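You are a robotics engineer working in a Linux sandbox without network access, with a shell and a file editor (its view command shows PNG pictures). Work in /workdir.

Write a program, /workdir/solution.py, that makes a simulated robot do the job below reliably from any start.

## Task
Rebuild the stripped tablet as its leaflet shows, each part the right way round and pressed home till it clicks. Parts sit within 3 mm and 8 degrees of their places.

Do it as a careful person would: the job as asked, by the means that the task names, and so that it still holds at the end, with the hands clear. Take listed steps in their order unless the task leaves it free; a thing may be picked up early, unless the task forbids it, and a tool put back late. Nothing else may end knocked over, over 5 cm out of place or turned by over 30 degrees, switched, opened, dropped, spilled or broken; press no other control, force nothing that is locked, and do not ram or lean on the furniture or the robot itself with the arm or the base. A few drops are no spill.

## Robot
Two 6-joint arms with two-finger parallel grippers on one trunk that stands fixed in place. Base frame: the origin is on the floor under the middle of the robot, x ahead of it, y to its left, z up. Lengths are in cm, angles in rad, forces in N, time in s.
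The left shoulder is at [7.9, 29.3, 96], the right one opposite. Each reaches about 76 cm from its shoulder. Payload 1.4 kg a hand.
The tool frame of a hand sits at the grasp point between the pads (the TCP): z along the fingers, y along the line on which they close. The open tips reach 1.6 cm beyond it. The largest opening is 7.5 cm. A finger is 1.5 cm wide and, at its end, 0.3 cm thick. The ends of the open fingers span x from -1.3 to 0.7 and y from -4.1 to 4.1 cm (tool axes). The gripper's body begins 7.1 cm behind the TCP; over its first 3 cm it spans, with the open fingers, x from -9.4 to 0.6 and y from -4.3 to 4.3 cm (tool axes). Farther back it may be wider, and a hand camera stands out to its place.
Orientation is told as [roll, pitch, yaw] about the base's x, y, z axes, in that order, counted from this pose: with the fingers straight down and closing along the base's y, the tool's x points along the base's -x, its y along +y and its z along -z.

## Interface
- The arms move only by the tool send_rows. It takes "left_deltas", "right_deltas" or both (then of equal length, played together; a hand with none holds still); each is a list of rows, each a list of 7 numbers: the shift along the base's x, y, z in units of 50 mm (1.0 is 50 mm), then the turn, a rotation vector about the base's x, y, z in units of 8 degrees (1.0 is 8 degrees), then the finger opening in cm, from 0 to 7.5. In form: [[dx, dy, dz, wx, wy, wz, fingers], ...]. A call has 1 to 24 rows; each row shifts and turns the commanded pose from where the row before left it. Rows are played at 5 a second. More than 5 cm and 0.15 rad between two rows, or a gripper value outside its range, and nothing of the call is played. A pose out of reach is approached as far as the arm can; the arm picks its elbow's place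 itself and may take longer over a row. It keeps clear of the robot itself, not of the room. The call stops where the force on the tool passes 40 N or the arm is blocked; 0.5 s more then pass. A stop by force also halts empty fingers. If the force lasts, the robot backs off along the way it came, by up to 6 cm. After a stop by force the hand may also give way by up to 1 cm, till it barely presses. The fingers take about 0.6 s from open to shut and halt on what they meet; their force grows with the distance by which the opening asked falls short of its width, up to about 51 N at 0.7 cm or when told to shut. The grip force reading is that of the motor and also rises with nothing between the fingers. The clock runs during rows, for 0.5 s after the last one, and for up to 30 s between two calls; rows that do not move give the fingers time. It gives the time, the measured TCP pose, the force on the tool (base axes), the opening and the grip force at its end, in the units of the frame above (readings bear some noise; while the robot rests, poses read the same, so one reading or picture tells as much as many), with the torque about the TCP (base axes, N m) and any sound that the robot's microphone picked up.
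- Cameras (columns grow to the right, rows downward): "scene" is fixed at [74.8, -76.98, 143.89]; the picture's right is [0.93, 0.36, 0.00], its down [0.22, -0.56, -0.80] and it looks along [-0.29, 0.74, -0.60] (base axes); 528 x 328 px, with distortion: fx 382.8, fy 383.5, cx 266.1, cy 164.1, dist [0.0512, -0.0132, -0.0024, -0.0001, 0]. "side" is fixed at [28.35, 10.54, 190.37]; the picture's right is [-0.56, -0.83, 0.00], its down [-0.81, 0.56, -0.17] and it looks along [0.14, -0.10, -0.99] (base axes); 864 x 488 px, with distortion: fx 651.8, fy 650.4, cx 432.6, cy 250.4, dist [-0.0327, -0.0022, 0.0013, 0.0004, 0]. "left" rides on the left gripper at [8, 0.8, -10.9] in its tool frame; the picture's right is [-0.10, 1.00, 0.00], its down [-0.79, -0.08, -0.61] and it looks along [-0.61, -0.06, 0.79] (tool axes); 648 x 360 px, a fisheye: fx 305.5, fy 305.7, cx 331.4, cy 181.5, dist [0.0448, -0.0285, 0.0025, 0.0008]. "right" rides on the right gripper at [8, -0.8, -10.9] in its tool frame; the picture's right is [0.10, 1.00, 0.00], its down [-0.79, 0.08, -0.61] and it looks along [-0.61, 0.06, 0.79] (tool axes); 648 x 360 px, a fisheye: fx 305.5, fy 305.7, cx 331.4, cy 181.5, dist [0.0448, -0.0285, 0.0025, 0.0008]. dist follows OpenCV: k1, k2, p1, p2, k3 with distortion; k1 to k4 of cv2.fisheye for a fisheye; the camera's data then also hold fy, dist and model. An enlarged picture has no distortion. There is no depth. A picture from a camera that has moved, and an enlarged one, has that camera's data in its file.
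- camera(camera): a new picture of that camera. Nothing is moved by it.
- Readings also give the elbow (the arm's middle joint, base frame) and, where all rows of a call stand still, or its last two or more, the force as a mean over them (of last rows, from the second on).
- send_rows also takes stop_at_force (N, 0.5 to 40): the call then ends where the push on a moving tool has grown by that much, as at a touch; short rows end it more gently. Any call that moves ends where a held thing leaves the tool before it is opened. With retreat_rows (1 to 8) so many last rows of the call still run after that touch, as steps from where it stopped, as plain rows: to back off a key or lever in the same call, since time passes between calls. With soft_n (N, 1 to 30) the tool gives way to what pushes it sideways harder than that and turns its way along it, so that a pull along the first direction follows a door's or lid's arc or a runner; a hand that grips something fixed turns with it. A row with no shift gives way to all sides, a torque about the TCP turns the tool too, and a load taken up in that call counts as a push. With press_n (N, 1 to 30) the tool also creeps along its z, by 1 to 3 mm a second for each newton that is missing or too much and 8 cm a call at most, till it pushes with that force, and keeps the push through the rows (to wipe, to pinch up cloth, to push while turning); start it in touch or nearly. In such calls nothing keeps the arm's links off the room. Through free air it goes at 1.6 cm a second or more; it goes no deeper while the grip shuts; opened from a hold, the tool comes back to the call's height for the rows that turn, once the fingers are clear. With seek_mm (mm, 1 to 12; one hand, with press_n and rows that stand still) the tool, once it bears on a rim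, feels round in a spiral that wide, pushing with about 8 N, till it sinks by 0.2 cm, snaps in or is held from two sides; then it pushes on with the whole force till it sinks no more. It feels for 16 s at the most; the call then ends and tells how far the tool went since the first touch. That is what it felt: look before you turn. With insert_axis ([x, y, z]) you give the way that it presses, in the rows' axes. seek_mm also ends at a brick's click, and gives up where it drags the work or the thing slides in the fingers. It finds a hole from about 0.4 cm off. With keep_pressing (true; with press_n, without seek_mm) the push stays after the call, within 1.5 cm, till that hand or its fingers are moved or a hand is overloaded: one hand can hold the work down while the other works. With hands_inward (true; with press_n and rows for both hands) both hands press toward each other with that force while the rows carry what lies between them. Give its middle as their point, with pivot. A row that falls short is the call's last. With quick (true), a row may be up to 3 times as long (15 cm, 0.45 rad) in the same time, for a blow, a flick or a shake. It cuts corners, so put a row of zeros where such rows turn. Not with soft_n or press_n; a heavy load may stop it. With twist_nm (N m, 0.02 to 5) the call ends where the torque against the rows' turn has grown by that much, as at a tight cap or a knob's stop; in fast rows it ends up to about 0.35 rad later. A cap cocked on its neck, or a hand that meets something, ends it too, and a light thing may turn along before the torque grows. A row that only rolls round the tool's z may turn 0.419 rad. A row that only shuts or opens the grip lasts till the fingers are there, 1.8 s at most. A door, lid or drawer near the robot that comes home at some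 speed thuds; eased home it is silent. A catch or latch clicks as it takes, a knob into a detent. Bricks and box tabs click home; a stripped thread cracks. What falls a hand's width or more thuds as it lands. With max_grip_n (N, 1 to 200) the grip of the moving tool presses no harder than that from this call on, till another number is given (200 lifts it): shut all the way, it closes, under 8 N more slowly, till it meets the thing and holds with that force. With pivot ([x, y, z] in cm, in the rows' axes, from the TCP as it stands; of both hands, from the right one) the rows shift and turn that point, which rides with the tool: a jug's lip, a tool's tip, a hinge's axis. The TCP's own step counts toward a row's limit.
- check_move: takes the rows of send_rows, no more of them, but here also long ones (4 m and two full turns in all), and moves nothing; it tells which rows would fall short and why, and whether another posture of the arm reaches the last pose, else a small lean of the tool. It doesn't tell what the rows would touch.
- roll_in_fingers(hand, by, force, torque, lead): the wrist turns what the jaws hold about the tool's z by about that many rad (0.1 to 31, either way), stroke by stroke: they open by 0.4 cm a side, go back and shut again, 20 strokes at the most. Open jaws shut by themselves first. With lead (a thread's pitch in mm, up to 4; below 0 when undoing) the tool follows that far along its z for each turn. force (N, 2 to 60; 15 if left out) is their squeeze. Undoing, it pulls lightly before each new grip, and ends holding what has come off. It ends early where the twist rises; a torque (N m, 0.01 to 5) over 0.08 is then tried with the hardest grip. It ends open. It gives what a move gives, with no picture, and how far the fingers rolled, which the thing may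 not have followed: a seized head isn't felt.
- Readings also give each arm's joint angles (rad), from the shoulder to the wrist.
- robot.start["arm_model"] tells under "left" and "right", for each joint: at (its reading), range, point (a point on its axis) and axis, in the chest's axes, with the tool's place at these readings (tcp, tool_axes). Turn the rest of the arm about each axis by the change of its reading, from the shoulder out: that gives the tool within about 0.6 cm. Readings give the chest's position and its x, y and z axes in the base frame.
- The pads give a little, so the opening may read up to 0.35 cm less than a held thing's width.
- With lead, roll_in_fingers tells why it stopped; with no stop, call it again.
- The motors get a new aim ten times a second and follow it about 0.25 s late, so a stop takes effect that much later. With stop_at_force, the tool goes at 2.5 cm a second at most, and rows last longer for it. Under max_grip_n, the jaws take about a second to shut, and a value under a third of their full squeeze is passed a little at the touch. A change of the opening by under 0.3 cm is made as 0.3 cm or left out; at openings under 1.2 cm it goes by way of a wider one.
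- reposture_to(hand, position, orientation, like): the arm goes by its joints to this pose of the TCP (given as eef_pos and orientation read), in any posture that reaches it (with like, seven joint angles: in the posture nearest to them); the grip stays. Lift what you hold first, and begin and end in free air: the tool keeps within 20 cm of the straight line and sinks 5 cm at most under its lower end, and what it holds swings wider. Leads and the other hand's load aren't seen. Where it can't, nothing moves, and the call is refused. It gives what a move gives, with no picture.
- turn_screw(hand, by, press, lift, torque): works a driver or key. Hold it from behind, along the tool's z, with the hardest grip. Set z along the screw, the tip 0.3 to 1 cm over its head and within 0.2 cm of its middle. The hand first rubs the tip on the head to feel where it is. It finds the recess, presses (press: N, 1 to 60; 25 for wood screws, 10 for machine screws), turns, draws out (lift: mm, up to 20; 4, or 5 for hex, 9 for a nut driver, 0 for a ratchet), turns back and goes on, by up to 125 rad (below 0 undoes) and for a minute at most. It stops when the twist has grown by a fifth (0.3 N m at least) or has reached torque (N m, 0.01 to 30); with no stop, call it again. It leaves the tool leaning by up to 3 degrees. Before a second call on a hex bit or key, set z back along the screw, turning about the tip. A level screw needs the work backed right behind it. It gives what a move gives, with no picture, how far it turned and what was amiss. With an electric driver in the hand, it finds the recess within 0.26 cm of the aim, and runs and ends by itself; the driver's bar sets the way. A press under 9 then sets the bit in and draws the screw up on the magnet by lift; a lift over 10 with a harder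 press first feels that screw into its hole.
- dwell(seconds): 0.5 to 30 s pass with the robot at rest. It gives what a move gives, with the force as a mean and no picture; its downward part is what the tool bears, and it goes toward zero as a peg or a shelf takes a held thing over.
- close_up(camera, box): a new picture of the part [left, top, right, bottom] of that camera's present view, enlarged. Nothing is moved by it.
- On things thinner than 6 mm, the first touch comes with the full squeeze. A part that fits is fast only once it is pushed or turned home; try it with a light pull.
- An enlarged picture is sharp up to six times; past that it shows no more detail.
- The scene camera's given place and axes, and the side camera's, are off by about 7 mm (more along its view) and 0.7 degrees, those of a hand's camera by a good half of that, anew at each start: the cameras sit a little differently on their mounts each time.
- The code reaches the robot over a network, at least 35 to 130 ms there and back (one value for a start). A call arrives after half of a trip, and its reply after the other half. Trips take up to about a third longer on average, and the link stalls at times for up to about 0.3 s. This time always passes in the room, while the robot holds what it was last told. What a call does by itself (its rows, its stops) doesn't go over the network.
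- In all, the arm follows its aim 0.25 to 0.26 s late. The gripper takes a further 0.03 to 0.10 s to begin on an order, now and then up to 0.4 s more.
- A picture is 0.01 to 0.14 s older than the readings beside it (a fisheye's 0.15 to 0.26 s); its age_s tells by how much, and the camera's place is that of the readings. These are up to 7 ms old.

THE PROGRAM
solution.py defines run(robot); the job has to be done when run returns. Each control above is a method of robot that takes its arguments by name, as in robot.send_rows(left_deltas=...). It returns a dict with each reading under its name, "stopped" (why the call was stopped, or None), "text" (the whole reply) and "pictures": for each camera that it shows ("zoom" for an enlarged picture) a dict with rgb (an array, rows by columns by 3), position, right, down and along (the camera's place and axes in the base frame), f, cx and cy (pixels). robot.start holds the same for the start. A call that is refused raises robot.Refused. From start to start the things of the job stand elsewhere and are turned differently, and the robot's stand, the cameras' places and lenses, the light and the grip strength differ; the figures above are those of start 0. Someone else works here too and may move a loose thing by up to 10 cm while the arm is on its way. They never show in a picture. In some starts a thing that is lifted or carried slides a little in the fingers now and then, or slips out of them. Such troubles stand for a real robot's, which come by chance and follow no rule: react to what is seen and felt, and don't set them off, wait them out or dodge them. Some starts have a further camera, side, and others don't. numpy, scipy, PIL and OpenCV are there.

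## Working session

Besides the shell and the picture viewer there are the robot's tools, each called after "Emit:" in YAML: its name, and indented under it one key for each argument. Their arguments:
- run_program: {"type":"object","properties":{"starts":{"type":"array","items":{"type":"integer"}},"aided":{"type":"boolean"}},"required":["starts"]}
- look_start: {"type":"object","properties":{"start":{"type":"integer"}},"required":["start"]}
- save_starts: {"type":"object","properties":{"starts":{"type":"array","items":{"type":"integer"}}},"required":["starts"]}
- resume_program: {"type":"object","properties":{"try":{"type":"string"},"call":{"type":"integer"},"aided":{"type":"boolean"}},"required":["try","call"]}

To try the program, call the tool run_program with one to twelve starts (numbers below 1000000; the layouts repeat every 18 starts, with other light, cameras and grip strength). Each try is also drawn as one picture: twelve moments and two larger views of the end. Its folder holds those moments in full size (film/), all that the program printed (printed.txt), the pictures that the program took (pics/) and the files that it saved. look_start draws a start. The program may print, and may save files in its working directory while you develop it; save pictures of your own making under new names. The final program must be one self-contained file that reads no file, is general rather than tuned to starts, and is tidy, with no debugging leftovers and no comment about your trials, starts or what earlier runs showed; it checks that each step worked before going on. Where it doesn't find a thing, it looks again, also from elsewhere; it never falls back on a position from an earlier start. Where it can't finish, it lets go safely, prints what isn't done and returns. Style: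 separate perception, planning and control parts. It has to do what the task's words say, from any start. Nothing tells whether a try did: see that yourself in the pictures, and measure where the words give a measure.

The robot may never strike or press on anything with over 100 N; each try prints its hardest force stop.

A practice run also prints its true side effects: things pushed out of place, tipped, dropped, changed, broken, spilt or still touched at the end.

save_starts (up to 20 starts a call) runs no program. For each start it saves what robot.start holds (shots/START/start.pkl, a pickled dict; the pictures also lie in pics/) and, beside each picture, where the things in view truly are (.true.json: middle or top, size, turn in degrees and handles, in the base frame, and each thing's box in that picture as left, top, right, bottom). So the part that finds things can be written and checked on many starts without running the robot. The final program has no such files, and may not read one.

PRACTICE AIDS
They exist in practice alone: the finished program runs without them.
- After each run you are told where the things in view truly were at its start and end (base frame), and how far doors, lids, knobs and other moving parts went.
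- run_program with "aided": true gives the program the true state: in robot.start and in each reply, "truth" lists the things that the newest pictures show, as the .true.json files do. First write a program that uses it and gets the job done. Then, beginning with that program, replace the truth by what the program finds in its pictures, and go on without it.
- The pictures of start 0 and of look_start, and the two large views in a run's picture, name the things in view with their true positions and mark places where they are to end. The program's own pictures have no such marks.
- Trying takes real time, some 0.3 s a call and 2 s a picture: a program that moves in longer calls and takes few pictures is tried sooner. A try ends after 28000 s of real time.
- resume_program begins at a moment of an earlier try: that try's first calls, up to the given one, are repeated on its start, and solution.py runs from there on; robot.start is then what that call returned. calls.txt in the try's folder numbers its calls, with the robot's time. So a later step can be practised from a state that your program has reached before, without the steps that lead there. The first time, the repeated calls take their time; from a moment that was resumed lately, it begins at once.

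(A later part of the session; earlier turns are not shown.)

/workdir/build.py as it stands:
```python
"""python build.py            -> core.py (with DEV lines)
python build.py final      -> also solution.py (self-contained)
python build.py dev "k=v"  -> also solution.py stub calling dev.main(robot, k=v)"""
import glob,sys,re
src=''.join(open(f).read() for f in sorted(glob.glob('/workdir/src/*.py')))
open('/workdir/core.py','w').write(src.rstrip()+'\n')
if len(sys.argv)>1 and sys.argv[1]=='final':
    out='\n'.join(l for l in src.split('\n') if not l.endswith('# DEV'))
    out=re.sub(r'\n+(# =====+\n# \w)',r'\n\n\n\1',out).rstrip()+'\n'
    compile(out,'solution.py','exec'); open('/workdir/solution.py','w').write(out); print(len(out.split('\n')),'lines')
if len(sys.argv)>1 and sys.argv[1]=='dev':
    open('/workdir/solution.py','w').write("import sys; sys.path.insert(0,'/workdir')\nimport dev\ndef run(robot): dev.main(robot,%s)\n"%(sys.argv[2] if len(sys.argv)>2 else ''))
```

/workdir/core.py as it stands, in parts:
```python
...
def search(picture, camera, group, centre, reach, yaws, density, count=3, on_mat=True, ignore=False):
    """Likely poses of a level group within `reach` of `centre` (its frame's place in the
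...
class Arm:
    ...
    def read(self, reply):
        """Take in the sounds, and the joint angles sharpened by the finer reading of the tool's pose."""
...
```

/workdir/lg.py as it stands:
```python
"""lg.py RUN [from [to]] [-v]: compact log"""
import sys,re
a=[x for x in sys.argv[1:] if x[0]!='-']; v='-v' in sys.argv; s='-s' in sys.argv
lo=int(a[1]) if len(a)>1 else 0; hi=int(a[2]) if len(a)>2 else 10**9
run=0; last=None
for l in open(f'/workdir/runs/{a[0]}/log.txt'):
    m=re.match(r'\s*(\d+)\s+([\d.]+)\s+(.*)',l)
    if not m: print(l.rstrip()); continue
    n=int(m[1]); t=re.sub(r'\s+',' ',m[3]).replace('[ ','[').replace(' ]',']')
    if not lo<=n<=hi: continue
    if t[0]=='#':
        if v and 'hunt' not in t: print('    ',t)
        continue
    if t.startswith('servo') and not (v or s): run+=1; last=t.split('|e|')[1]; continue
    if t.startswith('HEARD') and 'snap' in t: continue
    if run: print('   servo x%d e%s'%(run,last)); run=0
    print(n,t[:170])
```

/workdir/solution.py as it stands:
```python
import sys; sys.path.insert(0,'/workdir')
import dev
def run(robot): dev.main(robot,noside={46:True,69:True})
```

```bash
cd /workdir; cat hk_drop.py | head -40; cat hk_opts.py; python build.py dev "noside={69:True,77:True,89:True}"
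```

```text
# practice harness: lets each part fall once on its way, then runs the normal recovery
num=int(os.getcwd().split('start')[-1].split('/')[0]); rng=np.random.default_rng(num)
exec(open('/workdir/hk_opts.py').read())
mode=MODE.get(num,MODE.get(None)); pending=[None]
def true_of(thing):
    c=[t for t in robot.truth or [] if NAMES.get(t['name'],t['name']).split()[-1] in thing.kind and np.hypot(*(np.array(t['centre'][:2])-thing.pose[:2,3]))<12]
    return ' | '.join('%s %s yaw %s tilt %s'%(t['name'][-10:],t['centre'],t['yaw'],t['tilt']) for t in c)
class Dropper(Job):
    def find(self,thing):
        checkpoint(self,'lost '+thing.kind); r=Job.find(self,thing); log('   FIND',r,thing.kind,apply(thing.pose,thing.model.middle),'tilt %.0f'%np.degrees(tilt_of(thing.pose)),'TRUE',true_of(thing)); return r
    def place(self,hold,thing,anchor,allowed,watched=False):
        if pending[0]!=thing.kind or hold.arm is not thing.holder: return Job.place(self,hold,thing,anchor,allowed,watched)
        pending[0]=None; arm=hold.arm
        if mode=='natural':
            raw=Arm.play_rows
            def cut(self_,rows,**k):
                if len(rows)<7 or self_ is not arm: return raw(self_,rows,**k)
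                Arm.play_rows=raw; n=int(rng.uniform(.1,.9)*len(rows))
                raw(self_,rows[:n]+[r[:6]+[min(7.5,float(arm.width)+1.5)] for r in rows[n:n+3]]); arm.opening=0.
                log('   TESTDROP',thing.kind,'from',thing.pose[:3,3]); return 'test drop'
            Arm.play_rows=cut
            try: return Job.place(self,hold,thing,anchor,allowed,watched)
            finally: Arm.play_rows=raw
        for _ in range(300):
            s=rng.uniform(0,1); p=(1-s)*thing.pose[:3,3]+s*hold.pose[:3,3]+np.r_[rng.normal(0,2,2),0]
            p[2]=MAT_TOP+rng.uniform(5,7)+thing.model.radius*.5
            H=pose(p,leaning(rng.uniform(-2,2),np.radians(rng.choice([-55,-40,62,70]))))
            if self.planner.stance(arm,H,thing.anchor,[thing]) is not None and apply(H,BULK)[:,2].min()>MAT_TOP+1.5: break
        self.go(arm,H,thing.anchor,0.)
        log('   TESTDROP',thing.kind,'from',thing.pose[:3,3],'tilt %.0f'%np.degrees(tilt_of(thing.pose)))
        arm.fingers(arm.width+1.5); arm.fingers(0); raise Setback('test drop')
    def fit_part(self,seat):
        pending[0]=seat.kind if seat.kind!='cover' else None
        if not Job.fit_part(self,seat):
            log('   FAILED',seat.kind,self.trouble); self.finish()
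            if seat.kind=='main board': return False
        return True
import __main__,sys
sys.modules['dev'].Dropper=Dropper; Dropper.__module__='dev'
job.__class__=Dropper
MODE={None:'natural'}
```

Emit:
run_program:
  starts: [69,73,75,76,77,78,79,83,85,89,90,92]
  aided: true

```text
start 69: the program ran to its end; ended at 1775 s after 1445 calls; force stops 0; side effects: none; picture: runs/035_start69/film.png
truly, at the start (base frame, cm): tablet main board middle [51.3, -5.1, 75.6], turned -85.0 degrees; tablet socket board middle [52.1, -14.9, 75.7], turned -85.0 degrees; large shield can middle [44.6, -2.2, 75.5], turned -85.0 degrees; small shield can middle [45.0, -7.3, 75.5], turned -85.0 degrees; copper heat sink middle [45.5, -14.0, 75.5], turned -85.0 degrees; tablet ribbon middle [62.8, -18.7, 75.6], turned -85.0 degrees; rear camera middle [38.4, 54.4, 75.8], turned -95.0 degrees; selfie camera middle [38.1, 50.1, 75.7], turned -95.0 degrees; modem middle [46.0, -20.9, 75.6], turned -85.0 degrees; headphone socket middle [37.7, 45.8, 75.7], turned -95.0 degrees; vibration motor middle [52.5, -20.7, 75.6], turned -85.0 degrees; antenna middle [37.2, 40.6, 75.7], turned -95.0 degrees; antenna middle [43.1, 41.6, 75.7], turned -95.0 degrees; tablet speaker middle [44.0, 52.0, 75.8], turned -95.0 degrees; tablet speaker middle [43.6, 47.0, 75.8], turned -95.0 degrees; tablet battery middle [64.1, -6.8, 75.7], turned 144.0 degrees
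truly, at the end (base frame, cm): tablet main board middle [56.9, 18.3, 74.7], turned -90.0 degrees; tablet socket board middle [44.9, 18.2, 74.8], turned -90.0 degrees; large shield can middle [57.5, 19.7, 75.0], turned -90.0 degrees; small shield can middle [57.5, 16.5, 75.0], turned -90.0 degrees; copper heat sink middle [57.5, 18.3, 75.3], turned -90.0 degrees; tablet ribbon middle [50.3, 18.2, 75.0], turned -90.0 degrees; rear camera middle [57.0, 27.5, 74.9], turned -90.0 degrees; selfie camera middle [57.6, 24.7, 74.8], turned -88.0 degrees; modem middle [52.8, 27.6, 74.8], turned -90.0 degrees; headphone socket middle [51.7, 7.6, 74.9], turned -90.0 degrees; vibration motor middle [50.5, 9.8, 74.8], turned -90.0 degrees; antenna middle [55.1, 8.7, 74.8], turned -90.0 degrees; antenna middle [58.1, 10.9, 74.8], turned -90.0 degrees; tablet speaker middle [46.5, 9.0, 74.9], turned -90.0 degrees; tablet speaker middle [46.4, 27.4, 74.9], turned -89.0 degrees; tablet battery middle [50.3, 14.2, 74.9], turned -90.0 degrees
Done: every part has clicked home.
calls 1445 pics 432 clock 1775 real 2476 cpu 230

start 73: the program ran to its end; ended at 1498 s after 1196 calls; force stops 0; side effects: none; picture: runs/035_start73/film.png
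truly, at the start (base frame, cm): tablet main board middle [35.1, -15.2, 75.6], turned -90.0 degrees; tablet socket board middle [35.1, -25.0, 75.7], turned -90.0 degrees; large shield can middle [28.6, -11.7, 75.5], turned -90.0 degrees; small shield can middle [28.6, -16.9, 75.5], turned -90.0 degrees; copper heat sink middle [28.6, -23.6, 75.5], turned -90.0 degrees; tablet ribbon middle [45.5, -29.6, 75.6], turned -90.0 degrees; rear camera middle [27.3, 49.4, 75.8], turned -94.0 degrees; selfie camera middle [27.0, 45.2, 75.7], turned -94.0 degrees; modem middle [28.6, -30.5, 75.6], turned -90.0 degrees; headphone socket middle [26.7, 40.8, 75.7], turned -94.0 degrees; vibration motor middle [35.1, -30.8, 75.6], turned -90.0 degrees; antenna middle [26.3, 35.7, 75.7], turned -94.0 degrees; antenna middle [32.1, 36.8, 75.7], turned -94.0 degrees; tablet speaker middle [32.9, 47.2, 75.8], turned -94.0 degrees; tablet speaker middle [32.5, 42.2, 75.8], turned -94.0 degrees; tablet battery middle [28.5, 7.6, 74.9], turned -143.0 degrees
truly, at the end (base frame, cm): tablet main board middle [44.4, 8.0, 74.7], turned -89.0 degrees; tablet socket board middle [32.4, 7.8, 74.8], turned -89.0 degrees; large shield can middle [45.0, 9.4, 75.0], turned -89.0 degrees; small shield can middle [45.0, 6.2, 75.0], turned -90.0 degrees; copper heat sink middle [45.0, 8.0, 75.3], turned -89.0 degrees; tablet ribbon middle [37.9, 7.9, 75.0], turned -89.0 degrees; rear camera middle [44.5, 17.2, 74.9], turned -90.0 degrees; selfie camera middle [45.1, 14.4, 74.8], turned -89.0 degrees; modem middle [40.3, 17.3, 74.8], turned -89.0 degrees; headphone socket middle [39.3, -2.7, 74.9], turned -90.0 degrees; vibration motor middle [38.1, -0.5, 74.8], turned -89.0 degrees; antenna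 middle [42.7, -1.7, 74.8], turned -90.0 degrees; antenna middle [45.7, 0.6, 74.8], turned -90.0 degrees; tablet speaker middle [34.1, -1.4, 74.9], turned -89.0 degrees; tablet speaker middle [33.9, 17.0, 74.9], turned -89.0 degrees; tablet battery middle [37.9, 3.9, 74.9], turned -89.0 degrees
Done: every part has clicked home.
calls 1196 pics 384 clock 1498 real 2330 cpu 235

start 75: the program ran to its end; ended at 1709 s after 1345 calls; force stops 0; side effects: none; picture: runs/035_start75/film.png
truly, at the start (base frame, cm): tablet main board middle [41.5, -26.3, 75.6], turned -87.0 degrees; tablet socket board middle [42.1, -36.1, 75.7], turned -87.0 degrees; large shield can middle [34.8, -23.3, 75.5], turned -87.0 degrees; small shield can middle [35.1, -28.5, 75.5], turned -87.0 degrees; copper heat sink middle [35.5, -35.2, 75.5], turned -87.0 degrees; tablet ribbon middle [52.7, -40.2, 75.6], turned -87.0 degrees; rear camera middle [36.6, 33.0, 75.8], turned -91.0 degrees; selfie camera middle [36.5, 28.7, 75.7], turned -91.0 degrees; modem middle [36.0, -42.1, 75.6], turned -87.0 degrees; headphone socket middle [36.4, 24.4, 75.7], turned -91.0 degrees; vibration motor middle [42.5, -42.0, 75.6], turned -87.0 degrees; antenna middle [36.3, 19.2, 75.7], turned -91.0 degrees; antenna middle [42.1, 20.6, 75.7], turned -91.0 degrees; tablet speaker middle [42.3, 31.0, 75.8], turned -91.0 degrees; tablet speaker middle [42.2, 26.0, 75.8], turned -91.0 degrees; tablet battery middle [41.1, -1.8, 75.0], turned 21.0 degrees
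truly, at the end (base frame, cm): tablet main board middle [52.0, -1.4, 74.7], turned -87.0 degrees; tablet socket board middle [40.0, -2.1, 74.8], turned -87.0 degrees; large shield can middle [52.5, 0.0, 75.0], turned -87.0 degrees; small shield can middle [52.7, -3.2, 75.0], turned -88.0 degrees; copper heat sink middle [52.6, -1.4, 75.3], turned -87.0 degrees; tablet ribbon middle [45.4, -1.8, 75.0], turned -87.0 degrees; rear camera middle [51.6, 7.8, 74.9], turned -86.0 degrees; selfie camera middle [52.4, 5.0, 74.8], turned -87.0 degrees; modem middle [47.4, 7.8, 74.8], turned -87.0 degrees; headphone socket middle [47.4, -12.3, 74.9], turned -84.0 degrees; vibration motor middle [46.0, -10.2, 74.8], turned -86.0 degrees; antenna middle [50.7, -11.1, 74.8], turned -87.0 degrees; antenna middle [53.6, -8.7, 74.8], turned -87.0 degrees; tablet speaker middle [42.1, -11.2, 74.9], turned -87.0 degrees; tablet speaker middle [41.1, 7.2, 74.9], turned -87.0 degrees; tablet battery middle [45.1, 2.2, 74.9], turned -86.0 degrees
Done: every part has clicked home.
calls 1345 pics 420 clock 1709 real 2528 cpu 243

start 76: the program ran to its end; ended at 1695 s after 1264 calls; force stops 0; side effects: none; picture: runs/035_start76/film.png
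truly, at the start (base frame, cm): tablet main board middle [45.9, -16.8, 75.6], turned -90.0 degrees; tablet socket board middle [45.9, -26.6, 75.7], turned -90.0 degrees; large shield can middle [39.4, -13.4, 75.5], turned -90.0 degrees; small shield can middle [39.4, -18.6, 75.5], turned -90.0 degrees; copper heat sink middle [39.4, -25.3, 75.5], turned -90.0 degrees; tablet ribbon middle [56.3, -31.2, 75.6], turned -90.0 degrees; rear camera middle [40.2, 46.2, 75.8], turned -86.0 degrees; selfie camera middle [40.5, 41.9, 75.7], turned -86.0 degrees; modem middle [39.4, -32.2, 75.6], turned -90.0 degrees; headphone socket middle [40.9, 37.6, 75.7], turned -86.0 degrees; vibration motor middle [45.9, -32.5, 75.6], turned -90.0 degrees; antenna middle [41.2, 32.4, 75.7], turned -86.0 degrees; antenna middle [46.9, 34.4, 75.7], turned -86.0 degrees; tablet speaker middle [46.1, 44.8, 75.8], turned -86.0 degrees; tablet speaker middle [46.5, 39.8, 75.8], turned -86.0 degrees; tablet battery middle [70.9, 15.0, 74.5], turned -169.0 degrees
truly, at the end (base frame, cm): tablet main board middle [57.5, 7.9, 74.7], turned -92.0 degrees; tablet socket board middle [45.6, 8.1, 74.8], turned -91.0 degrees; large shield can middle [58.2, 9.3, 75.0], turned -91.0 degrees; small shield can middle [58.1, 6.1, 75.0], turned -91.0 degrees; copper heat sink middle [58.1, 7.9, 75.3], turned -91.0 degrees; tablet ribbon middle [51.0, 8.0, 75.0], turned -91.0 degrees; rear camera middle [57.9, 17.1, 74.9], turned -91.0 degrees; selfie camera middle [58.5, 14.3, 74.8], turned -92.0 degrees; modem middle [53.7, 17.3, 74.8], turned -92.0 degrees; headphone socket middle [52.1, -2.6, 74.9], turned -91.0 degrees; vibration motor middle [51.0, -0.4, 74.8], turned -88.0 degrees; antenna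 middle [58.6, 0.4, 74.8], turned -91.0 degrees; antenna middle [55.6, -1.7, 74.8], turned -92.0 degrees; tablet speaker middle [47.0, -1.1, 74.9], turned -91.0 degrees; tablet speaker middle [47.3, 17.3, 74.9], turned -91.0 degrees; tablet battery middle [51.0, 12.0, 74.9], turned -91.0 degrees
Done: every part has clicked home.
calls 1264 pics 380 clock 1695 real 2471 cpu 238

start 77: the program ran to its end; ended at 1403 s after 1075 calls; force stops 0; side effects: none; picture: runs/035_start77/film.png
truly, at the start (base frame, cm): tablet main board middle [42.6, -27.5, 75.6], turned -86.0 degrees; tablet socket board middle [43.3, -37.2, 75.7], turned -86.0 degrees; large shield can middle [35.9, -24.5, 75.5], turned -86.0 degrees; small shield can middle [36.2, -29.7, 75.5], turned -86.0 degrees; copper heat sink middle [36.7, -36.4, 75.5], turned -86.0 degrees; tablet ribbon middle [53.9, -41.2, 75.6], turned -86.0 degrees; rear camera middle [33.3, 28.8, 75.8], turned -88.0 degrees; selfie camera middle [33.5, 24.6, 75.7], turned -88.0 degrees; modem middle [37.2, -43.2, 75.6], turned -86.0 degrees; headphone socket middle [33.6, 20.2, 75.7], turned -88.0 degrees; vibration motor middle [43.7, -43.1, 75.6], turned -86.0 degrees; antenna middle [33.7, 15.0, 75.7], turned -88.0 degrees; antenna middle [39.4, 16.8, 75.7], turned -88.0 degrees; tablet speaker middle [39.1, 27.1, 75.8], turned -88.0 degrees; tablet speaker middle [39.3, 22.2, 75.8], turned -88.0 degrees; tablet battery middle [56.5, -19.8, 75.2], turned 28.0 degrees
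truly, at the end (base frame, cm): tablet main board middle [49.0, -2.1, 74.7], turned -90.0 degrees; tablet socket board middle [37.0, -2.2, 74.8], turned -89.0 degrees; large shield can middle [49.6, -0.7, 75.0], turned -90.0 degrees; small shield can middle [49.6, -3.9, 75.0], turned -90.0 degrees; copper heat sink middle [49.6, -2.1, 75.3], turned -91.0 degrees; tablet ribbon middle [42.5, -2.2, 75.0], turned -90.0 degrees; rear camera middle [49.2, 7.1, 74.9], turned -91.0 degrees; selfie camera middle [49.8, 4.3, 74.8], turned -90.0 degrees; modem middle [45.0, 7.3, 74.8], turned -90.0 degrees; headphone socket middle [43.9, -12.8, 74.9], turned -91.0 degrees; vibration motor middle [42.7, -10.6, 74.8], turned -90.0 degrees; antenna middle [47.3, -11.7, 74.8], turned -90.0 degrees; antenna middle [50.2, -9.5, 74.8], turned -90.0 degrees; tablet speaker middle [38.7, -11.4, 74.9], turned -90.0 degrees; tablet speaker middle [38.6, 7.0, 74.9], turned -90.0 degrees; tablet battery middle [42.4, -6.2, 74.9], turned -90.0 degrees
Done: every part has clicked home.
calls 1075 pics 341 clock 1403 real 2075 cpu 211

start 78: the program ran to its end; ended at 1466 s after 1161 calls; force stops 0; side effects: none; picture: runs/035_start78/film.png
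truly, at the start (base frame, cm): tablet main board middle [43.2, -22.1, 75.6], turned -94.0 degrees; tablet socket board middle [42.5, -31.8, 75.7], turned -94.0 degrees; large shield can middle [37.0, -18.2, 75.5], turned -94.0 degrees; small shield can middle [36.6, -23.4, 75.5], turned -94.0 degrees; copper heat sink middle [36.2, -30.0, 75.5], turned -94.0 degrees; tablet ribbon middle [52.5, -37.2, 75.6], turned -94.0 degrees; rear camera middle [33.5, 35.3, 75.8], turned -86.0 degrees; selfie camera middle [33.8, 31.1, 75.7], turned -86.0 degrees; modem middle [35.7, -36.9, 75.6], turned -94.0 degrees; headphone socket middle [34.1, 26.7, 75.7], turned -86.0 degrees; vibration motor middle [42.1, -37.7, 75.6], turned -94.0 degrees; antenna middle [34.5, 21.5, 75.7], turned -86.0 degrees; antenna middle [40.1, 23.5, 75.7], turned -86.0 degrees; tablet speaker middle [39.4, 33.9, 75.8], turned -86.0 degrees; tablet speaker middle [39.7, 28.9, 75.8], turned -86.0 degrees; tablet battery middle [45.5, 9.2, 75.1], turned -43.0 degrees
truly, at the end (base frame, cm): tablet main board middle [53.6, 2.9, 74.7], turned -90.0 degrees; tablet socket board middle [41.6, 3.0, 74.8], turned -91.0 degrees; large shield can middle [54.2, 4.3, 75.0], turned -90.0 degrees; small shield can middle [54.2, 1.1, 75.0], turned -90.0 degrees; copper heat sink middle [54.2, 2.9, 75.3], turned -91.0 degrees; tablet ribbon middle [47.1, 2.9, 75.0], turned -91.0 degrees; rear camera middle [53.9, 12.1, 74.9], turned -90.0 degrees; selfie camera middle [54.5, 9.3, 74.8], turned -91.0 degrees; modem middle [49.7, 12.3, 74.8], turned -90.0 degrees; headphone socket middle [48.3, -7.7, 74.9], turned -91.0 degrees; vibration motor middle [47.1, -5.5, 74.8], turned -91.0 degrees; antenna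 middle [51.7, -6.7, 74.8], turned -91.0 degrees; antenna middle [54.8, -4.5, 74.8], turned -91.0 degrees; tablet speaker middle [43.1, -6.2, 74.9], turned -91.0 degrees; tablet speaker middle [43.3, 12.2, 74.9], turned -90.0 degrees; tablet battery middle [47.1, 6.9, 74.9], turned -91.0 degrees
Done: every part has clicked home.
calls 1161 pics 360 clock 1466 real 2261 cpu 221

start 79: the program ran to its end; ended at 1679 s after 1336 calls; force stops 0; side effects: none; picture: runs/035_start79/film.png
truly, at the start (base frame, cm): tablet main board middle [47.2, -3.1, 75.6], turned -84.0 degrees; tablet socket board middle [48.3, -12.8, 75.7], turned -84.0 degrees; large shield can middle [40.3, -0.4, 75.5], turned -84.0 degrees; small shield can middle [40.9, -5.5, 75.5], turned -84.0 degrees; copper heat sink middle [41.7, -12.2, 75.5], turned -84.0 degrees; tablet ribbon middle [59.1, -16.3, 75.6], turned -84.0 degrees; rear camera middle [28.3, 50.2, 75.8], turned -69.0 degrees; selfie camera middle [29.9, 46.2, 75.7], turned -69.0 degrees; modem middle [42.4, -19.1, 75.6], turned -84.0 degrees; headphone socket middle [31.4, 42.2, 75.7], turned -69.0 degrees; vibration motor middle [48.9, -18.7, 75.6], turned -84.0 degrees; antenna middle [33.3, 37.3, 75.7], turned -69.0 degrees; antenna middle [38.1, 40.8, 75.7], turned -69.0 degrees; tablet speaker middle [34.3, 50.5, 75.8], turned -69.0 degrees; tablet speaker middle [36.2, 45.9, 75.8], turned -69.0 degrees; tablet battery middle [61.0, 10.9, 74.5], turned 147.0 degrees
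truly, at the end (base frame, cm): tablet main board middle [48.7, 18.5, 74.7], turned -89.0 degrees; tablet socket board middle [36.7, 18.3, 74.8], turned -89.0 degrees; large shield can middle [49.3, 19.9, 75.0], turned -89.0 degrees; small shield can middle [49.3, 16.7, 75.0], turned -90.0 degrees; copper heat sink middle [49.3, 18.5, 75.3], turned -89.0 degrees; tablet ribbon middle [42.1, 18.4, 75.0], turned -88.0 degrees; rear camera middle [48.7, 27.7, 74.9], turned -90.0 degrees; selfie camera middle [49.4, 24.9, 74.8], turned -89.0 degrees; modem middle [44.5, 27.8, 74.8], turned -89.0 degrees; headphone socket middle [43.7, 7.8, 74.9], turned -89.0 degrees; vibration motor middle [42.4, 10.0, 74.8], turned -78.0 degrees; antenna middle [50.0, 11.1, 74.8], turned -89.0 degrees; antenna middle [47.1, 8.9, 74.8], turned -89.0 degrees; tablet speaker middle [38.5, 9.1, 74.9], turned -89.0 degrees; tablet speaker middle [38.1, 27.5, 74.9], turned -88.0 degrees; tablet battery middle [42.0, 22.4, 74.9], turned -89.0 degrees
Done: every part has clicked home.
calls 1336 pics 425 clock 1679 real 2517 cpu 242

start 83: the program ran to its end; ended at 2188 s after 1678 calls; force stops 0; side effects: none; picture: runs/035_start83/film.png
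truly, at the start (base frame, cm): tablet main board middle [56.6, -19.5, 75.6], turned -96.0 degrees; tablet socket board middle [55.5, -29.3, 75.7], turned -96.0 degrees; large shield can middle [50.5, -15.4, 75.5], turned -96.0 degrees; small shield can middle [50.0, -20.6, 75.5], turned -96.0 degrees; copper heat sink middle [49.2, -27.2, 75.5], turned -96.0 degrees; tablet ribbon middle [65.3, -35.0, 75.6], turned -96.0 degrees; rear camera middle [46.3, 37.4, 75.8], turned -84.0 degrees; selfie camera middle [46.8, 33.2, 75.7], turned -84.0 degrees; modem middle [48.5, -34.1, 75.6], turned -96.0 degrees; headphone socket middle [47.2, 28.9, 75.7], turned -84.0 degrees; vibration motor middle [54.9, -35.1, 75.6], turned -96.0 degrees; antenna middle [47.7, 23.7, 75.7], turned -84.0 degrees; antenna middle [53.3, 25.8, 75.7], turned -84.0 degrees; tablet speaker middle [52.3, 36.1, 75.8], turned -84.0 degrees; tablet speaker middle [52.8, 31.2, 75.8], turned -84.0 degrees; tablet battery middle [73.2, -12.5, 74.8], turned -14.0 degrees
truly, at the end (base frame, cm): tablet main board middle [62.0, 2.6, 74.7], turned -93.0 degrees; tablet socket board middle [50.0, 3.1, 74.8], turned -93.0 degrees; large shield can middle [62.7, 4.0, 75.0], turned -93.0 degrees; small shield can middle [62.5, 0.8, 75.0], turned -93.0 degrees; copper heat sink middle [62.6, 2.6, 75.3], turned -93.0 degrees; tablet ribbon middle [55.5, 2.9, 75.0], turned -91.0 degrees; rear camera middle [62.6, 11.8, 74.9], turned -93.0 degrees; selfie camera middle [63.1, 9.0, 74.8], turned -92.0 degrees; modem middle [58.4, 12.2, 74.8], turned -92.0 degrees; headphone socket middle [56.4, -7.7, 74.9], turned -92.0 degrees; vibration motor middle [55.3, -5.5, 74.8], turned -92.0 degrees; antenna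 middle [62.9, -4.8, 74.8], turned -93.0 degrees; antenna middle [59.8, -6.9, 74.8], turned -92.0 degrees; tablet speaker middle [51.2, -6.1, 74.9], turned -92.0 degrees; tablet speaker middle [52.0, 12.3, 74.9], turned -92.0 degrees; tablet battery middle [55.3, -1.1, 74.9], turned -92.0 degrees
Done: every part has clicked home.
calls 1678 pics 503 clock 2188 real 3067 cpu 329

start 85: the program ran to its end; ended at 2961 s after 1956 calls; force stops 0; side effects: none; picture: runs/035_start85/film.png
truly, at the start (base frame, cm): tablet main board middle [46.3, -27.2, 75.6], turned -60.0 degrees; tablet socket board middle [51.2, -35.7, 75.7], turned -60.0 degrees; large shield can middle [38.9, -27.5, 75.5], turned -60.0 degrees; small shield can middle [41.5, -32.0, 75.5], turned -60.0 degrees; copper heat sink middle [44.9, -37.8, 75.5], turned -60.0 degrees; tablet ribbon middle [62.5, -34.5, 75.6], turned -60.0 degrees; rear camera middle [43.5, 39.4, 75.8], turned -99.0 degrees; selfie camera middle [42.9, 35.2, 75.7], turned -99.0 degrees; modem middle [48.4, -43.8, 75.6], turned -60.0 degrees; headphone socket middle [42.2, 31.0, 75.7], turned -99.0 degrees; vibration motor middle [54.2, -40.7, 75.6], turned -60.0 degrees; antenna middle [41.4, 25.8, 75.7], turned -99.0 degrees; antenna middle [47.3, 26.4, 75.7], turned -99.0 degrees; tablet speaker middle [48.9, 36.7, 75.8], turned -99.0 degrees; tablet speaker middle [48.1, 31.8, 75.8], turned -99.0 degrees; tablet battery middle [45.1, 2.6, 75.0], turned 54.0 degrees
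truly, at the end (base frame, cm): tablet main board middle [47.2, 6.1, 74.7], turned -109.0 degrees; tablet socket board middle [35.9, 10.2, 74.8], turned -110.0 degrees; large shield can middle [48.3, 7.2, 75.0], turned -109.0 degrees; small shield can middle [47.2, 4.2, 75.0], turned -110.0 degrees; copper heat sink middle [47.8, 5.9, 75.3], turned -110.0 degrees; tablet ribbon middle [41.1, 8.3, 75.0], turned -108.0 degrees; rear camera middle [50.5, 14.7, 74.9], turned -110.0 degrees; selfie camera middle [50.2, 11.9, 74.8], turned -110.0 degrees; modem middle [46.6, 16.3, 74.8], turned -110.0 degrees; headphone socket middle [38.8, -2.1, 74.9], turned -110.0 degrees; vibration motor middle [38.4, 0.4, 74.8], turned -110.0 degrees; antenna middle [42.3, -2.3, 74.8], turned -110.0 degrees; antenna middle [45.9, -1.2, 74.8], turned -109.0 degrees; tablet speaker middle [34.4, 1.0, 74.9], turned -110.0 degrees; tablet speaker middle [40.5, 18.3, 74.9], turned -110.0 degrees; tablet battery middle [42.3, -14.8, 74.5], turned -135.0 degrees
Not done (the battery was not found): battery, cover.
calls 1956 pics 571 clock 2961 real 4013 cpu 742

start 89: the program ran to its end; ended at 1716 s after 1333 calls; force stops 0; side effects: none; picture: runs/035_start89/film.png
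truly, at the start (base frame, cm): tablet main board middle [47.5, -29.6, 75.6], turned -89.0 degrees; tablet socket board middle [47.7, -39.3, 75.7], turned -89.0 degrees; large shield can middle [41.0, -26.1, 75.5], turned -89.0 degrees; small shield can middle [41.1, -31.3, 75.5], turned -89.0 degrees; copper heat sink middle [41.2, -38.0, 75.5], turned -89.0 degrees; tablet ribbon middle [58.1, -43.8, 75.6], turned -89.0 degrees; rear camera middle [37.5, 35.6, 75.8], turned -90.0 degrees; selfie camera middle [37.5, 31.3, 75.7], turned -90.0 degrees; modem middle [41.3, -44.9, 75.6], turned -89.0 degrees; headphone socket middle [37.6, 27.0, 75.7], turned -90.0 degrees; vibration motor middle [47.8, -45.1, 75.6], turned -89.0 degrees; antenna middle [37.6, 21.8, 75.7], turned -90.0 degrees; antenna middle [43.3, 23.4, 75.7], turned -90.0 degrees; tablet speaker middle [43.3, 33.8, 75.8], turned -90.0 degrees; tablet speaker middle [43.3, 28.8, 75.8], turned -90.0 degrees; tablet battery middle [47.3, -23.0, 75.4], turned 93.0 degrees
truly, at the end (base frame, cm): tablet main board middle [57.8, -1.9, 74.7], turned -90.0 degrees; tablet socket board middle [45.8, -2.0, 74.8], turned -89.0 degrees; large shield can middle [58.4, -0.5, 75.0], turned -89.0 degrees; small shield can middle [58.4, -3.7, 75.0], turned -89.0 degrees; copper heat sink middle [58.4, -1.9, 75.3], turned -90.0 degrees; tablet ribbon middle [51.2, -2.0, 75.0], turned -90.0 degrees; rear camera middle [57.9, 7.3, 74.9], turned -88.0 degrees; selfie camera middle [58.6, 4.5, 74.8], turned -89.0 degrees; modem middle [53.7, 7.4, 74.8], turned -90.0 degrees; headphone socket middle [52.7, -12.6, 74.9], turned -90.0 degrees; vibration motor middle [51.4, -10.4, 74.8], turned -86.0 degrees; antenna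 middle [56.1, -11.5, 74.8], turned -90.0 degrees; antenna middle [59.0, -9.3, 74.8], turned -90.0 degrees; tablet speaker middle [47.4, -11.2, 74.9], turned -89.0 degrees; tablet speaker middle [47.3, 7.2, 74.9], turned -89.0 degrees; tablet battery middle [51.2, 2.0, 74.9], turned -90.0 degrees
Done: every part has clicked home.
calls 1333 pics 404 clock 1716 real 2430 cpu 231

start 90: the program ran to its end; ended at 1854 s after 1432 calls; force stops 0; side effects: none; picture: runs/035_start90/film.png
truly, at the start (base frame, cm): tablet main board middle [55.5, -11.2, 75.6], turned -104.0 degrees; tablet socket board middle [53.0, -20.7, 75.7], turned -104.0 degrees; large shield can middle [50.0, -6.2, 75.5], turned -104.0 degrees; small shield can middle [48.7, -11.3, 75.5], turned -104.0 degrees; copper heat sink middle [47.1, -17.8, 75.5], turned -104.0 degrees; tablet ribbon middle [61.9, -27.9, 75.6], turned -106.0 degrees; rear camera middle [42.3, 49.1, 75.8], turned -80.0 degrees; selfie camera middle [43.1, 45.0, 75.7], turned -80.0 degrees; modem middle [45.4, -24.4, 75.6], turned -104.0 degrees; headphone socket middle [43.8, 40.7, 75.7], turned -80.0 degrees; vibration motor middle [51.6, -26.3, 75.6], turned -104.0 degrees; antenna middle [44.8, 35.6, 75.7], turned -80.0 degrees; antenna middle [50.2, 38.1, 75.7], turned -80.0 degrees; tablet speaker middle [48.3, 48.3, 75.8], turned -80.0 degrees; tablet speaker middle [49.2, 43.4, 75.8], turned -80.0 degrees; tablet battery middle [63.9, -22.6, 75.7], turned 30.0 degrees
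truly, at the end (base frame, cm): tablet main board middle [58.9, 12.8, 74.7], turned -89.0 degrees; tablet socket board middle [46.9, 12.5, 74.8], turned -89.0 degrees; large shield can middle [59.5, 14.2, 75.0], turned -89.0 degrees; small shield can middle [59.6, 11.0, 75.0], turned -89.0 degrees; copper heat sink middle [59.5, 12.8, 75.3], turned -89.0 degrees; tablet ribbon middle [52.4, 12.7, 75.0], turned -89.0 degrees; rear camera middle [58.9, 22.0, 74.9], turned -89.0 degrees; selfie camera middle [59.6, 19.2, 74.8], turned -89.0 degrees; modem middle [54.7, 22.1, 74.8], turned -89.0 degrees; headphone socket middle [54.0, 2.1, 74.9], turned -89.0 degrees; vibration motor middle [52.7, 4.3, 74.8], turned -89.0 degrees; antenna middle [60.3, 5.4, 74.8], turned -89.0 degrees; antenna middle [57.3, 3.2, 74.8], turned -88.0 degrees; tablet speaker middle [48.7, 3.4, 74.9], turned -89.0 degrees; tablet speaker middle [48.3, 21.8, 74.9], turned -89.0 degrees; tablet battery middle [52.4, 8.7, 74.9], turned -89.0 degrees
Done: every part has clicked home.
calls 1432 pics 448 clock 1854 real 2737 cpu 311

start 92: the program ran to its end; ended at 1837 s after 1442 calls; force stops 0; side effects: none; picture: runs/035_start92/film.png
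truly, at the start (base frame, cm): tablet main board middle [58.3, -27.3, 75.6], turned -102.0 degrees; tablet socket board middle [56.3, -36.9, 75.7], turned -102.0 degrees; large shield can middle [52.7, -22.6, 75.5], turned -102.0 degrees; small shield can middle [51.6, -27.7, 75.5], turned -102.0 degrees; copper heat sink middle [50.3, -34.3, 75.5], turned -102.0 degrees; tablet ribbon middle [65.5, -43.6, 75.6], turned -102.0 degrees; rear camera middle [48.1, 37.8, 75.8], turned -107.0 degrees; selfie camera middle [46.9, 33.8, 75.7], turned -107.0 degrees; modem middle [48.9, -41.0, 75.6], turned -102.0 degrees; headphone socket middle [45.7, 29.6, 75.7], turned -107.0 degrees; vibration motor middle [55.2, -42.7, 75.6], turned -102.0 degrees; antenna middle [44.2, 24.6, 75.7], turned -107.0 degrees; antenna middle [50.1, 24.5, 75.7], turned -107.0 degrees; tablet speaker middle [53.1, 34.4, 75.8], turned -107.0 degrees; tablet speaker middle [51.7, 29.6, 75.8], turned -107.0 degrees; tablet battery middle [44.4, -16.7, 74.5], turned -90.0 degrees
truly, at the end (base frame, cm): tablet main board middle [63.6, -0.3, 74.7], turned -71.0 degrees; tablet socket board middle [52.2, -4.2, 74.8], turned -71.0 degrees; large shield can middle [63.7, 1.2, 75.0], turned -71.0 degrees; small shield can middle [64.7, -1.8, 75.0], turned -71.0 degrees; copper heat sink middle [64.2, -0.1, 75.3], turned -71.0 degrees; tablet ribbon middle [57.4, -2.4, 75.0], turned -71.0 degrees; rear camera middle [60.8, 8.5, 74.9], turned -72.0 degrees; selfie camera middle [62.3, 6.0, 74.8], turned -71.0 degrees; modem middle [56.7, 7.3, 74.8], turned -70.0 degrees; headphone socket middle [62.1, -12.0, 74.9], turned -71.0 degrees; vibration motor middle [60.3, -10.3, 74.8], turned -71.0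 degrees; antenna middle [65.0, -10.0, 74.8], turned -71.0 degrees; antenna middle [67.1, -6.9, 74.8], turned -71.0 degrees; tablet speaker middle [56.8, -12.4, 74.9], turned -71.0 degrees; tablet speaker middle [50.8, 5.0, 74.9], turned -71.0 degrees; tablet battery middle [58.6, -6.2, 74.9], turned -71.0 degrees
Done: every part has clicked home.
calls 1442 pics 443 clock 1837 real 2723 cpu 283
```

```bash
cd /workdir; cat > sx.py <<'E'
"""sx.py RUN: only the parts with setbacks or long times"""
import subprocess,sys,re,glob
for l in subprocess.run(['python','sm.py',sys.argv[1]],capture_output=True,text=True).stdout.strip().split('\n'):
    name,rest=l.split(' ',1); L=open(f'runs/{name}/log.txt').read()
    items=[x for x in rest.split('; ') if re.search(r'\[(?!J(\*\d)?\])',x) or int(re.search(r' (\d+)s',x)[1])>160 or re.search(r' P\d',x)]
    print(name[4:],'snap',len(re.findall('HEARD.*snap',L)),'pop',len(re.findall('HEARD.*pop',L)),'thud',len(re.findall('HEARD.*thud',L)),'; '.join(items))
E
python sx.py 035; python lg.py 035_start85 50 170 | grep -v servo | cut -c1-200 | head -30;  python lg.py 035_start85 1150 1956 | grep -v servo | cut -c1-200 | head -50
```

```text
start69 snap 19 pop 1 thud 0 clea@56 77s [slid]; clea@122 15s [shell or a tray has moved]; mainboar@135 108s L2 f30 [held thing left tool,main board is not in fingers]; heatsink@448 166s L5 f18 [held thing left tool*2,heat sink is not in fingers,heat sink can't be taken as ,fingers missed heat sink]; ribb@576 127s L3 [J*4,ribbon has moved]; ante@998 62s [POP]; batt@1238 168s L2 f24 [J]
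start73 snap 18 pop 0 thud 0 heatsink@355 69s f24 [arm was blocked ]; selfcame@537 67s L2 [selfie camera can't be taken]; headsock@707 136s L3 [J*4,hand can't be steered to its]; cove@1118 103s L2 f30 [cover is not where it was]
start75 snap 18 pop 0 thud 0 clea@92 124s [shell or a tray has moved]
start76 snap 18 pop 0 thud 0 clea@63 31s [shell or a tray has moved]; cove@1121 192s L2 l5 f30 [shell or a tray has moved]
start77 snap 18 pop 0 thud 0 mode@402 140s L2 f12 [modem is not where it was]
start78 snap 18 pop 0 thud 0 surv@6 161s; clea@99 18s [shell or a tray has moved]; mainboar@114 77s f24 [arm was blocked ]; cove@1044 151s f24 [shell or a tray has moved*3]
start79 snap 18 pop 0 thud 0 heatsink@287 122s L2 f18 [held thing left tool,heat sink is not in fingers,J*2]; batt@983 156s L2 f12 [slid]; cove@1190 180s L3 f24 [fingers missed cover]
start83 snap 18 pop 0 thud 1 clea@102 21s [shell or a tray has moved]; sockboar@190 190s L2 [held thing left tool,socket board is not in finge,socket board can't be taken *2,THUD]; largcan@303 119s L3 f24 [large can has moved]; smalcan@398 316s L11 f18 [small can has moved,fingers missed small can*6]; heatsink@670 119s L2 f24 [arm was blocked ]; batt@1418 175s f12 [arm was blocked *2]; cove@1547 179s f30 [shell or a tray has moved*2]
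start85 snap 16 pop 0 thud 0 clea@112 85s [shell or a tray has moved]; ribb@478 102s L2 [fingers missed ribbon]; mode@575 129s L3 f18 [slid*2,fingers missed modem]; ante@900 90s [J*12]; ante@990 660s L3 P18 f30 [hand has met something,J*16,hand can't be steered to its,held thing left tool,antenna is not in fingers,arm was blocked *14]; batt@1603 88s L2 f24 [J*4,battery has moved]; batt@1684 821s [battery is not where it was,J*10]
start89 snap 18 pop 0 thud 0 clea@51 134s L2 [held thing left tool,battery is not in fingers,shell or a tray has moved]; batt@1040 113s L3 f12 [battery can't be taken as pl]; cove@1189 187s L2 f30 [slid,shell or a tray has moved]
start90 snap 18 pop 0 thud 0 surv@6 164s; clea@64 158s [shell or a tray has moved]; batt@1171 185s L2 f12; cove@1312 152s L2 f24 [shell or a tray has moved]
start92 snap 18 pop 0 thud 0 clea@58 39s L2 [battery has moved]; clea@94 102s L2 [J*2,shell or a tray has moved]; mainboar@155 97s l4 f18 [slid]; heatsink@399 71s f24 [slid]; cove@1303 181s f24 [shell or a tray has moved]
52 mount right [-0.498 -0.435 -0.115]
58 found battery 0.85 [45.329 2.833 74.599] yaw 54 tilt 5
61 found battery 0.94 [57.523 -2.64 74.819] yaw -73 tilt 3
61 CHECKPOINT 61 surveyed pics 36 real 602s cpu 103s
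61 == clear battery [45.329 2.833 74.599]
61 route right cost 0.3 + 0.2 pitch 10 at [-0. -0.4 0.24] w 5.6 open 6.6 7.5 [18. -11.001 -0.35 0. 0. -0.785] tilt 0.00
77 JUMP [0.068 -0.303 -0.056 0.007 0.001 -0.002] doubt 0.09
79 JUMP [0.069 -0.299 -0.049 0.007 0.001 -0.002] doubt 0.09
91 closed w 5.53 tips at [-0.005 -0.374 0.263]
108 landed [0.066 -0.11 -0.147 -0.003 -0.002 0.002] gap -0.16 drop 0.00
112 lies [0.074 -0.104 -0.179 -0.002 -0.011 0.002]
112 == clear battery [57.523 -2.64 74.819]
112 route left cost 4.4 + 0.0 pitch 28 at [-0. -3.359 0.24] w 5.6 open 6.6 7.5 [-16. 4.499 -0.35 0. 0. 0.] tilt 0.00
140 closed w 5.53 tips at [-0.019 -3.448 0.358]
156 landed [0.159 0. 0.081 -0.003 0. -0.005] gap 0.07 drop 0.00
160 lies [0.175 0.033 0. 0. 0. -0.006]
160 shell at [0. 0. 0. 0. 0. 0.]
160 slide shell left spot [0. -3. 0.02] shift [-8.001 0.001 0.] pitch 10
170 went [-10.302 1.173 -1.229] hand turned [0.042 0.085 0.01] lag [0.019 0.009 0.047 0.036 -0.014 0.017]
1161 pushed 12 lag 7.2 tip [-0.024 -0.194 0.022]
1162 pushed 18 lag 10.2 tip [-0.008 -0.156 0.017]
1163 pushed 24 lag 13.2 tip [0.006 -0.107 0.036]
1164 pushed 30 lag 16.1 tip [-0.029 -0.154 0.057]
1165 STOPPED send_rows stopped in row 5 (left hand): the arm was blocked (hand on something outside); the commanded pose is now the measured one
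1167 SETBACK stopped in row 5 (left hand): the arm was blocked (hand on something outside); the commanded pose is now the measured one
1171 JUMP [-1.025 -1.456 -0.254 0.004 -0.011 -0.05] doubt 0.22
1173 JUMP [-1.019 -1.472 -0.246 0.004 -0.011 -0.054] doubt 0.22
1180 JUMP [-0.179 -0.227 -0.199 0.013 -0.005 0.003] doubt 0.08
1188 pushed 12 lag 7.3 tip [-0.001 -0.229 0.068]
1189 pushed 18 lag 10.3 tip [0.003 -0.24 0.067]
1190 pushed 24 lag 13.3 tip [0.002 -0.261 0.061]
1191 pushed 30 lag 16.2 tip [-0.006 -0.286 -0.005]
1192 STOPPED send_rows stopped in row 5 (left hand): the arm was blocked (hand on something outside); the commanded pose is now the measured one
1194 SETBACK stopped in row 5 (left hand): the arm was blocked (hand on something outside); the commanded pose is now the measured one
1205 pushed 12 lag 7.7 tip [-0.067 -0.063 0.003]
1206 pushed 18 lag 10.9 tip [-0.094 -0.091 0.007]
1207 pushed 24 lag 14.1 tip [-0.078 -0.096 0.012]
1208 pushed 30 lag 17.2 tip [-0.06 -0.077 0.032]
1209 STOPPED send_rows stopped in row 5 (left hand): the arm was blocked (hand on something outside); the commanded pose is now the measured one
1211 SETBACK stopped in row 5 (left hand): the arm was blocked (hand on something outside); the commanded pose is now the measured one
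1215 JUMP [-0.356 -1.632 0.286 0.001 -0.004 -0.052] doubt 0.28
1217 JUMP [-0.382 -1.543 0.293 -0.003 -0.004 -0.054] doubt 0.28
1223 JUMP [0.018 -0.251 -0.223 0.007 -0.002 0.] doubt 0.08
1225 JUMP [0.016 -0.246 -0.223 0.007 -0.002 0.] doubt 0.08
1234 pushed 12 lag 6.9 tip [-0.199 -0.249 0.054]
1235 pushed 18 lag 9.8 tip [-0.161 -0.213 0.1]
1236 pushed 24 lag 12.6 tip [-0.161 -0.21 0.1]
1237 pushed 30 lag 15.4 tip [-0.176 -0.279 0.092]
1238 STOPPED send_rows stopped in row 5 (left hand): the arm was blocked (hand on something outside); the commanded pose is now the measured one
1240 SETBACK stopped in row 5 (left hand): the arm was blocked (hand on something outside); the commanded pose is now the measured one
1259 pushed 12 lag 5.6 tip [0.361 -0.199 0.278]
1260 pushed 18 lag 7.8 tip [0.36 -0.203 0.287]
1261 pushed 24 lag 10.0 tip [0.355 -0.222 0.292]
1262 pushed 30 lag 12.2 tip [0.334 -0.209 0.279]
1263 STOPPED send_rows stopped in row 5 (right hand): the arm was blocked (hand on something outside); the commanded pose is now the measured one
1265 SETBACK stopped in row 5 (right hand): the arm was blocked (hand on something outside); the commanded pose is now the measured one
1277 pushed 12 lag 5.6 tip [0.02 0.115 0.347]
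1278 pushed 18 lag 7.6 tip [0. 0.111 0.343]
1279 pushed 24 lag 9.8 tip [-0.011 0.105 0.358]
1280 pushed 30 lag 11.8 tip [0.003 0.083 0.337]
1281 STOPPED send_rows stopped in row 4 (right hand): the arm was blocked (hand on something outside); the commanded pose is now the measured one
1283 SETBACK stopped in row 4 (right hand): the arm was blocked (hand on something outside); the commanded pose is now the measured one
1290 JUMP [-0.241 0.299 -0.254 -0.009 -0.01 0.004] doubt 0.08
1292 JUMP [-0.246 0.307 -0.252 -0.009 -0.01 0.004] doubt 0.08
1299 pushed 12 lag 5.3 tip [0.143 0.102 0.334]
1300 pushed 18 lag 7.3 tip [0.085 0.137 0.344]
1301 pushed 24 lag 9.3 tip [0.06 0.136 0.326]
1302 pushed 30 lag 11.3 tip [0.021 0.117 0.331]
1303 STOPPED send_rows stopped in row 5 (right hand): the arm was blocked (hand on something outside); the commanded pose is now the measured one
```

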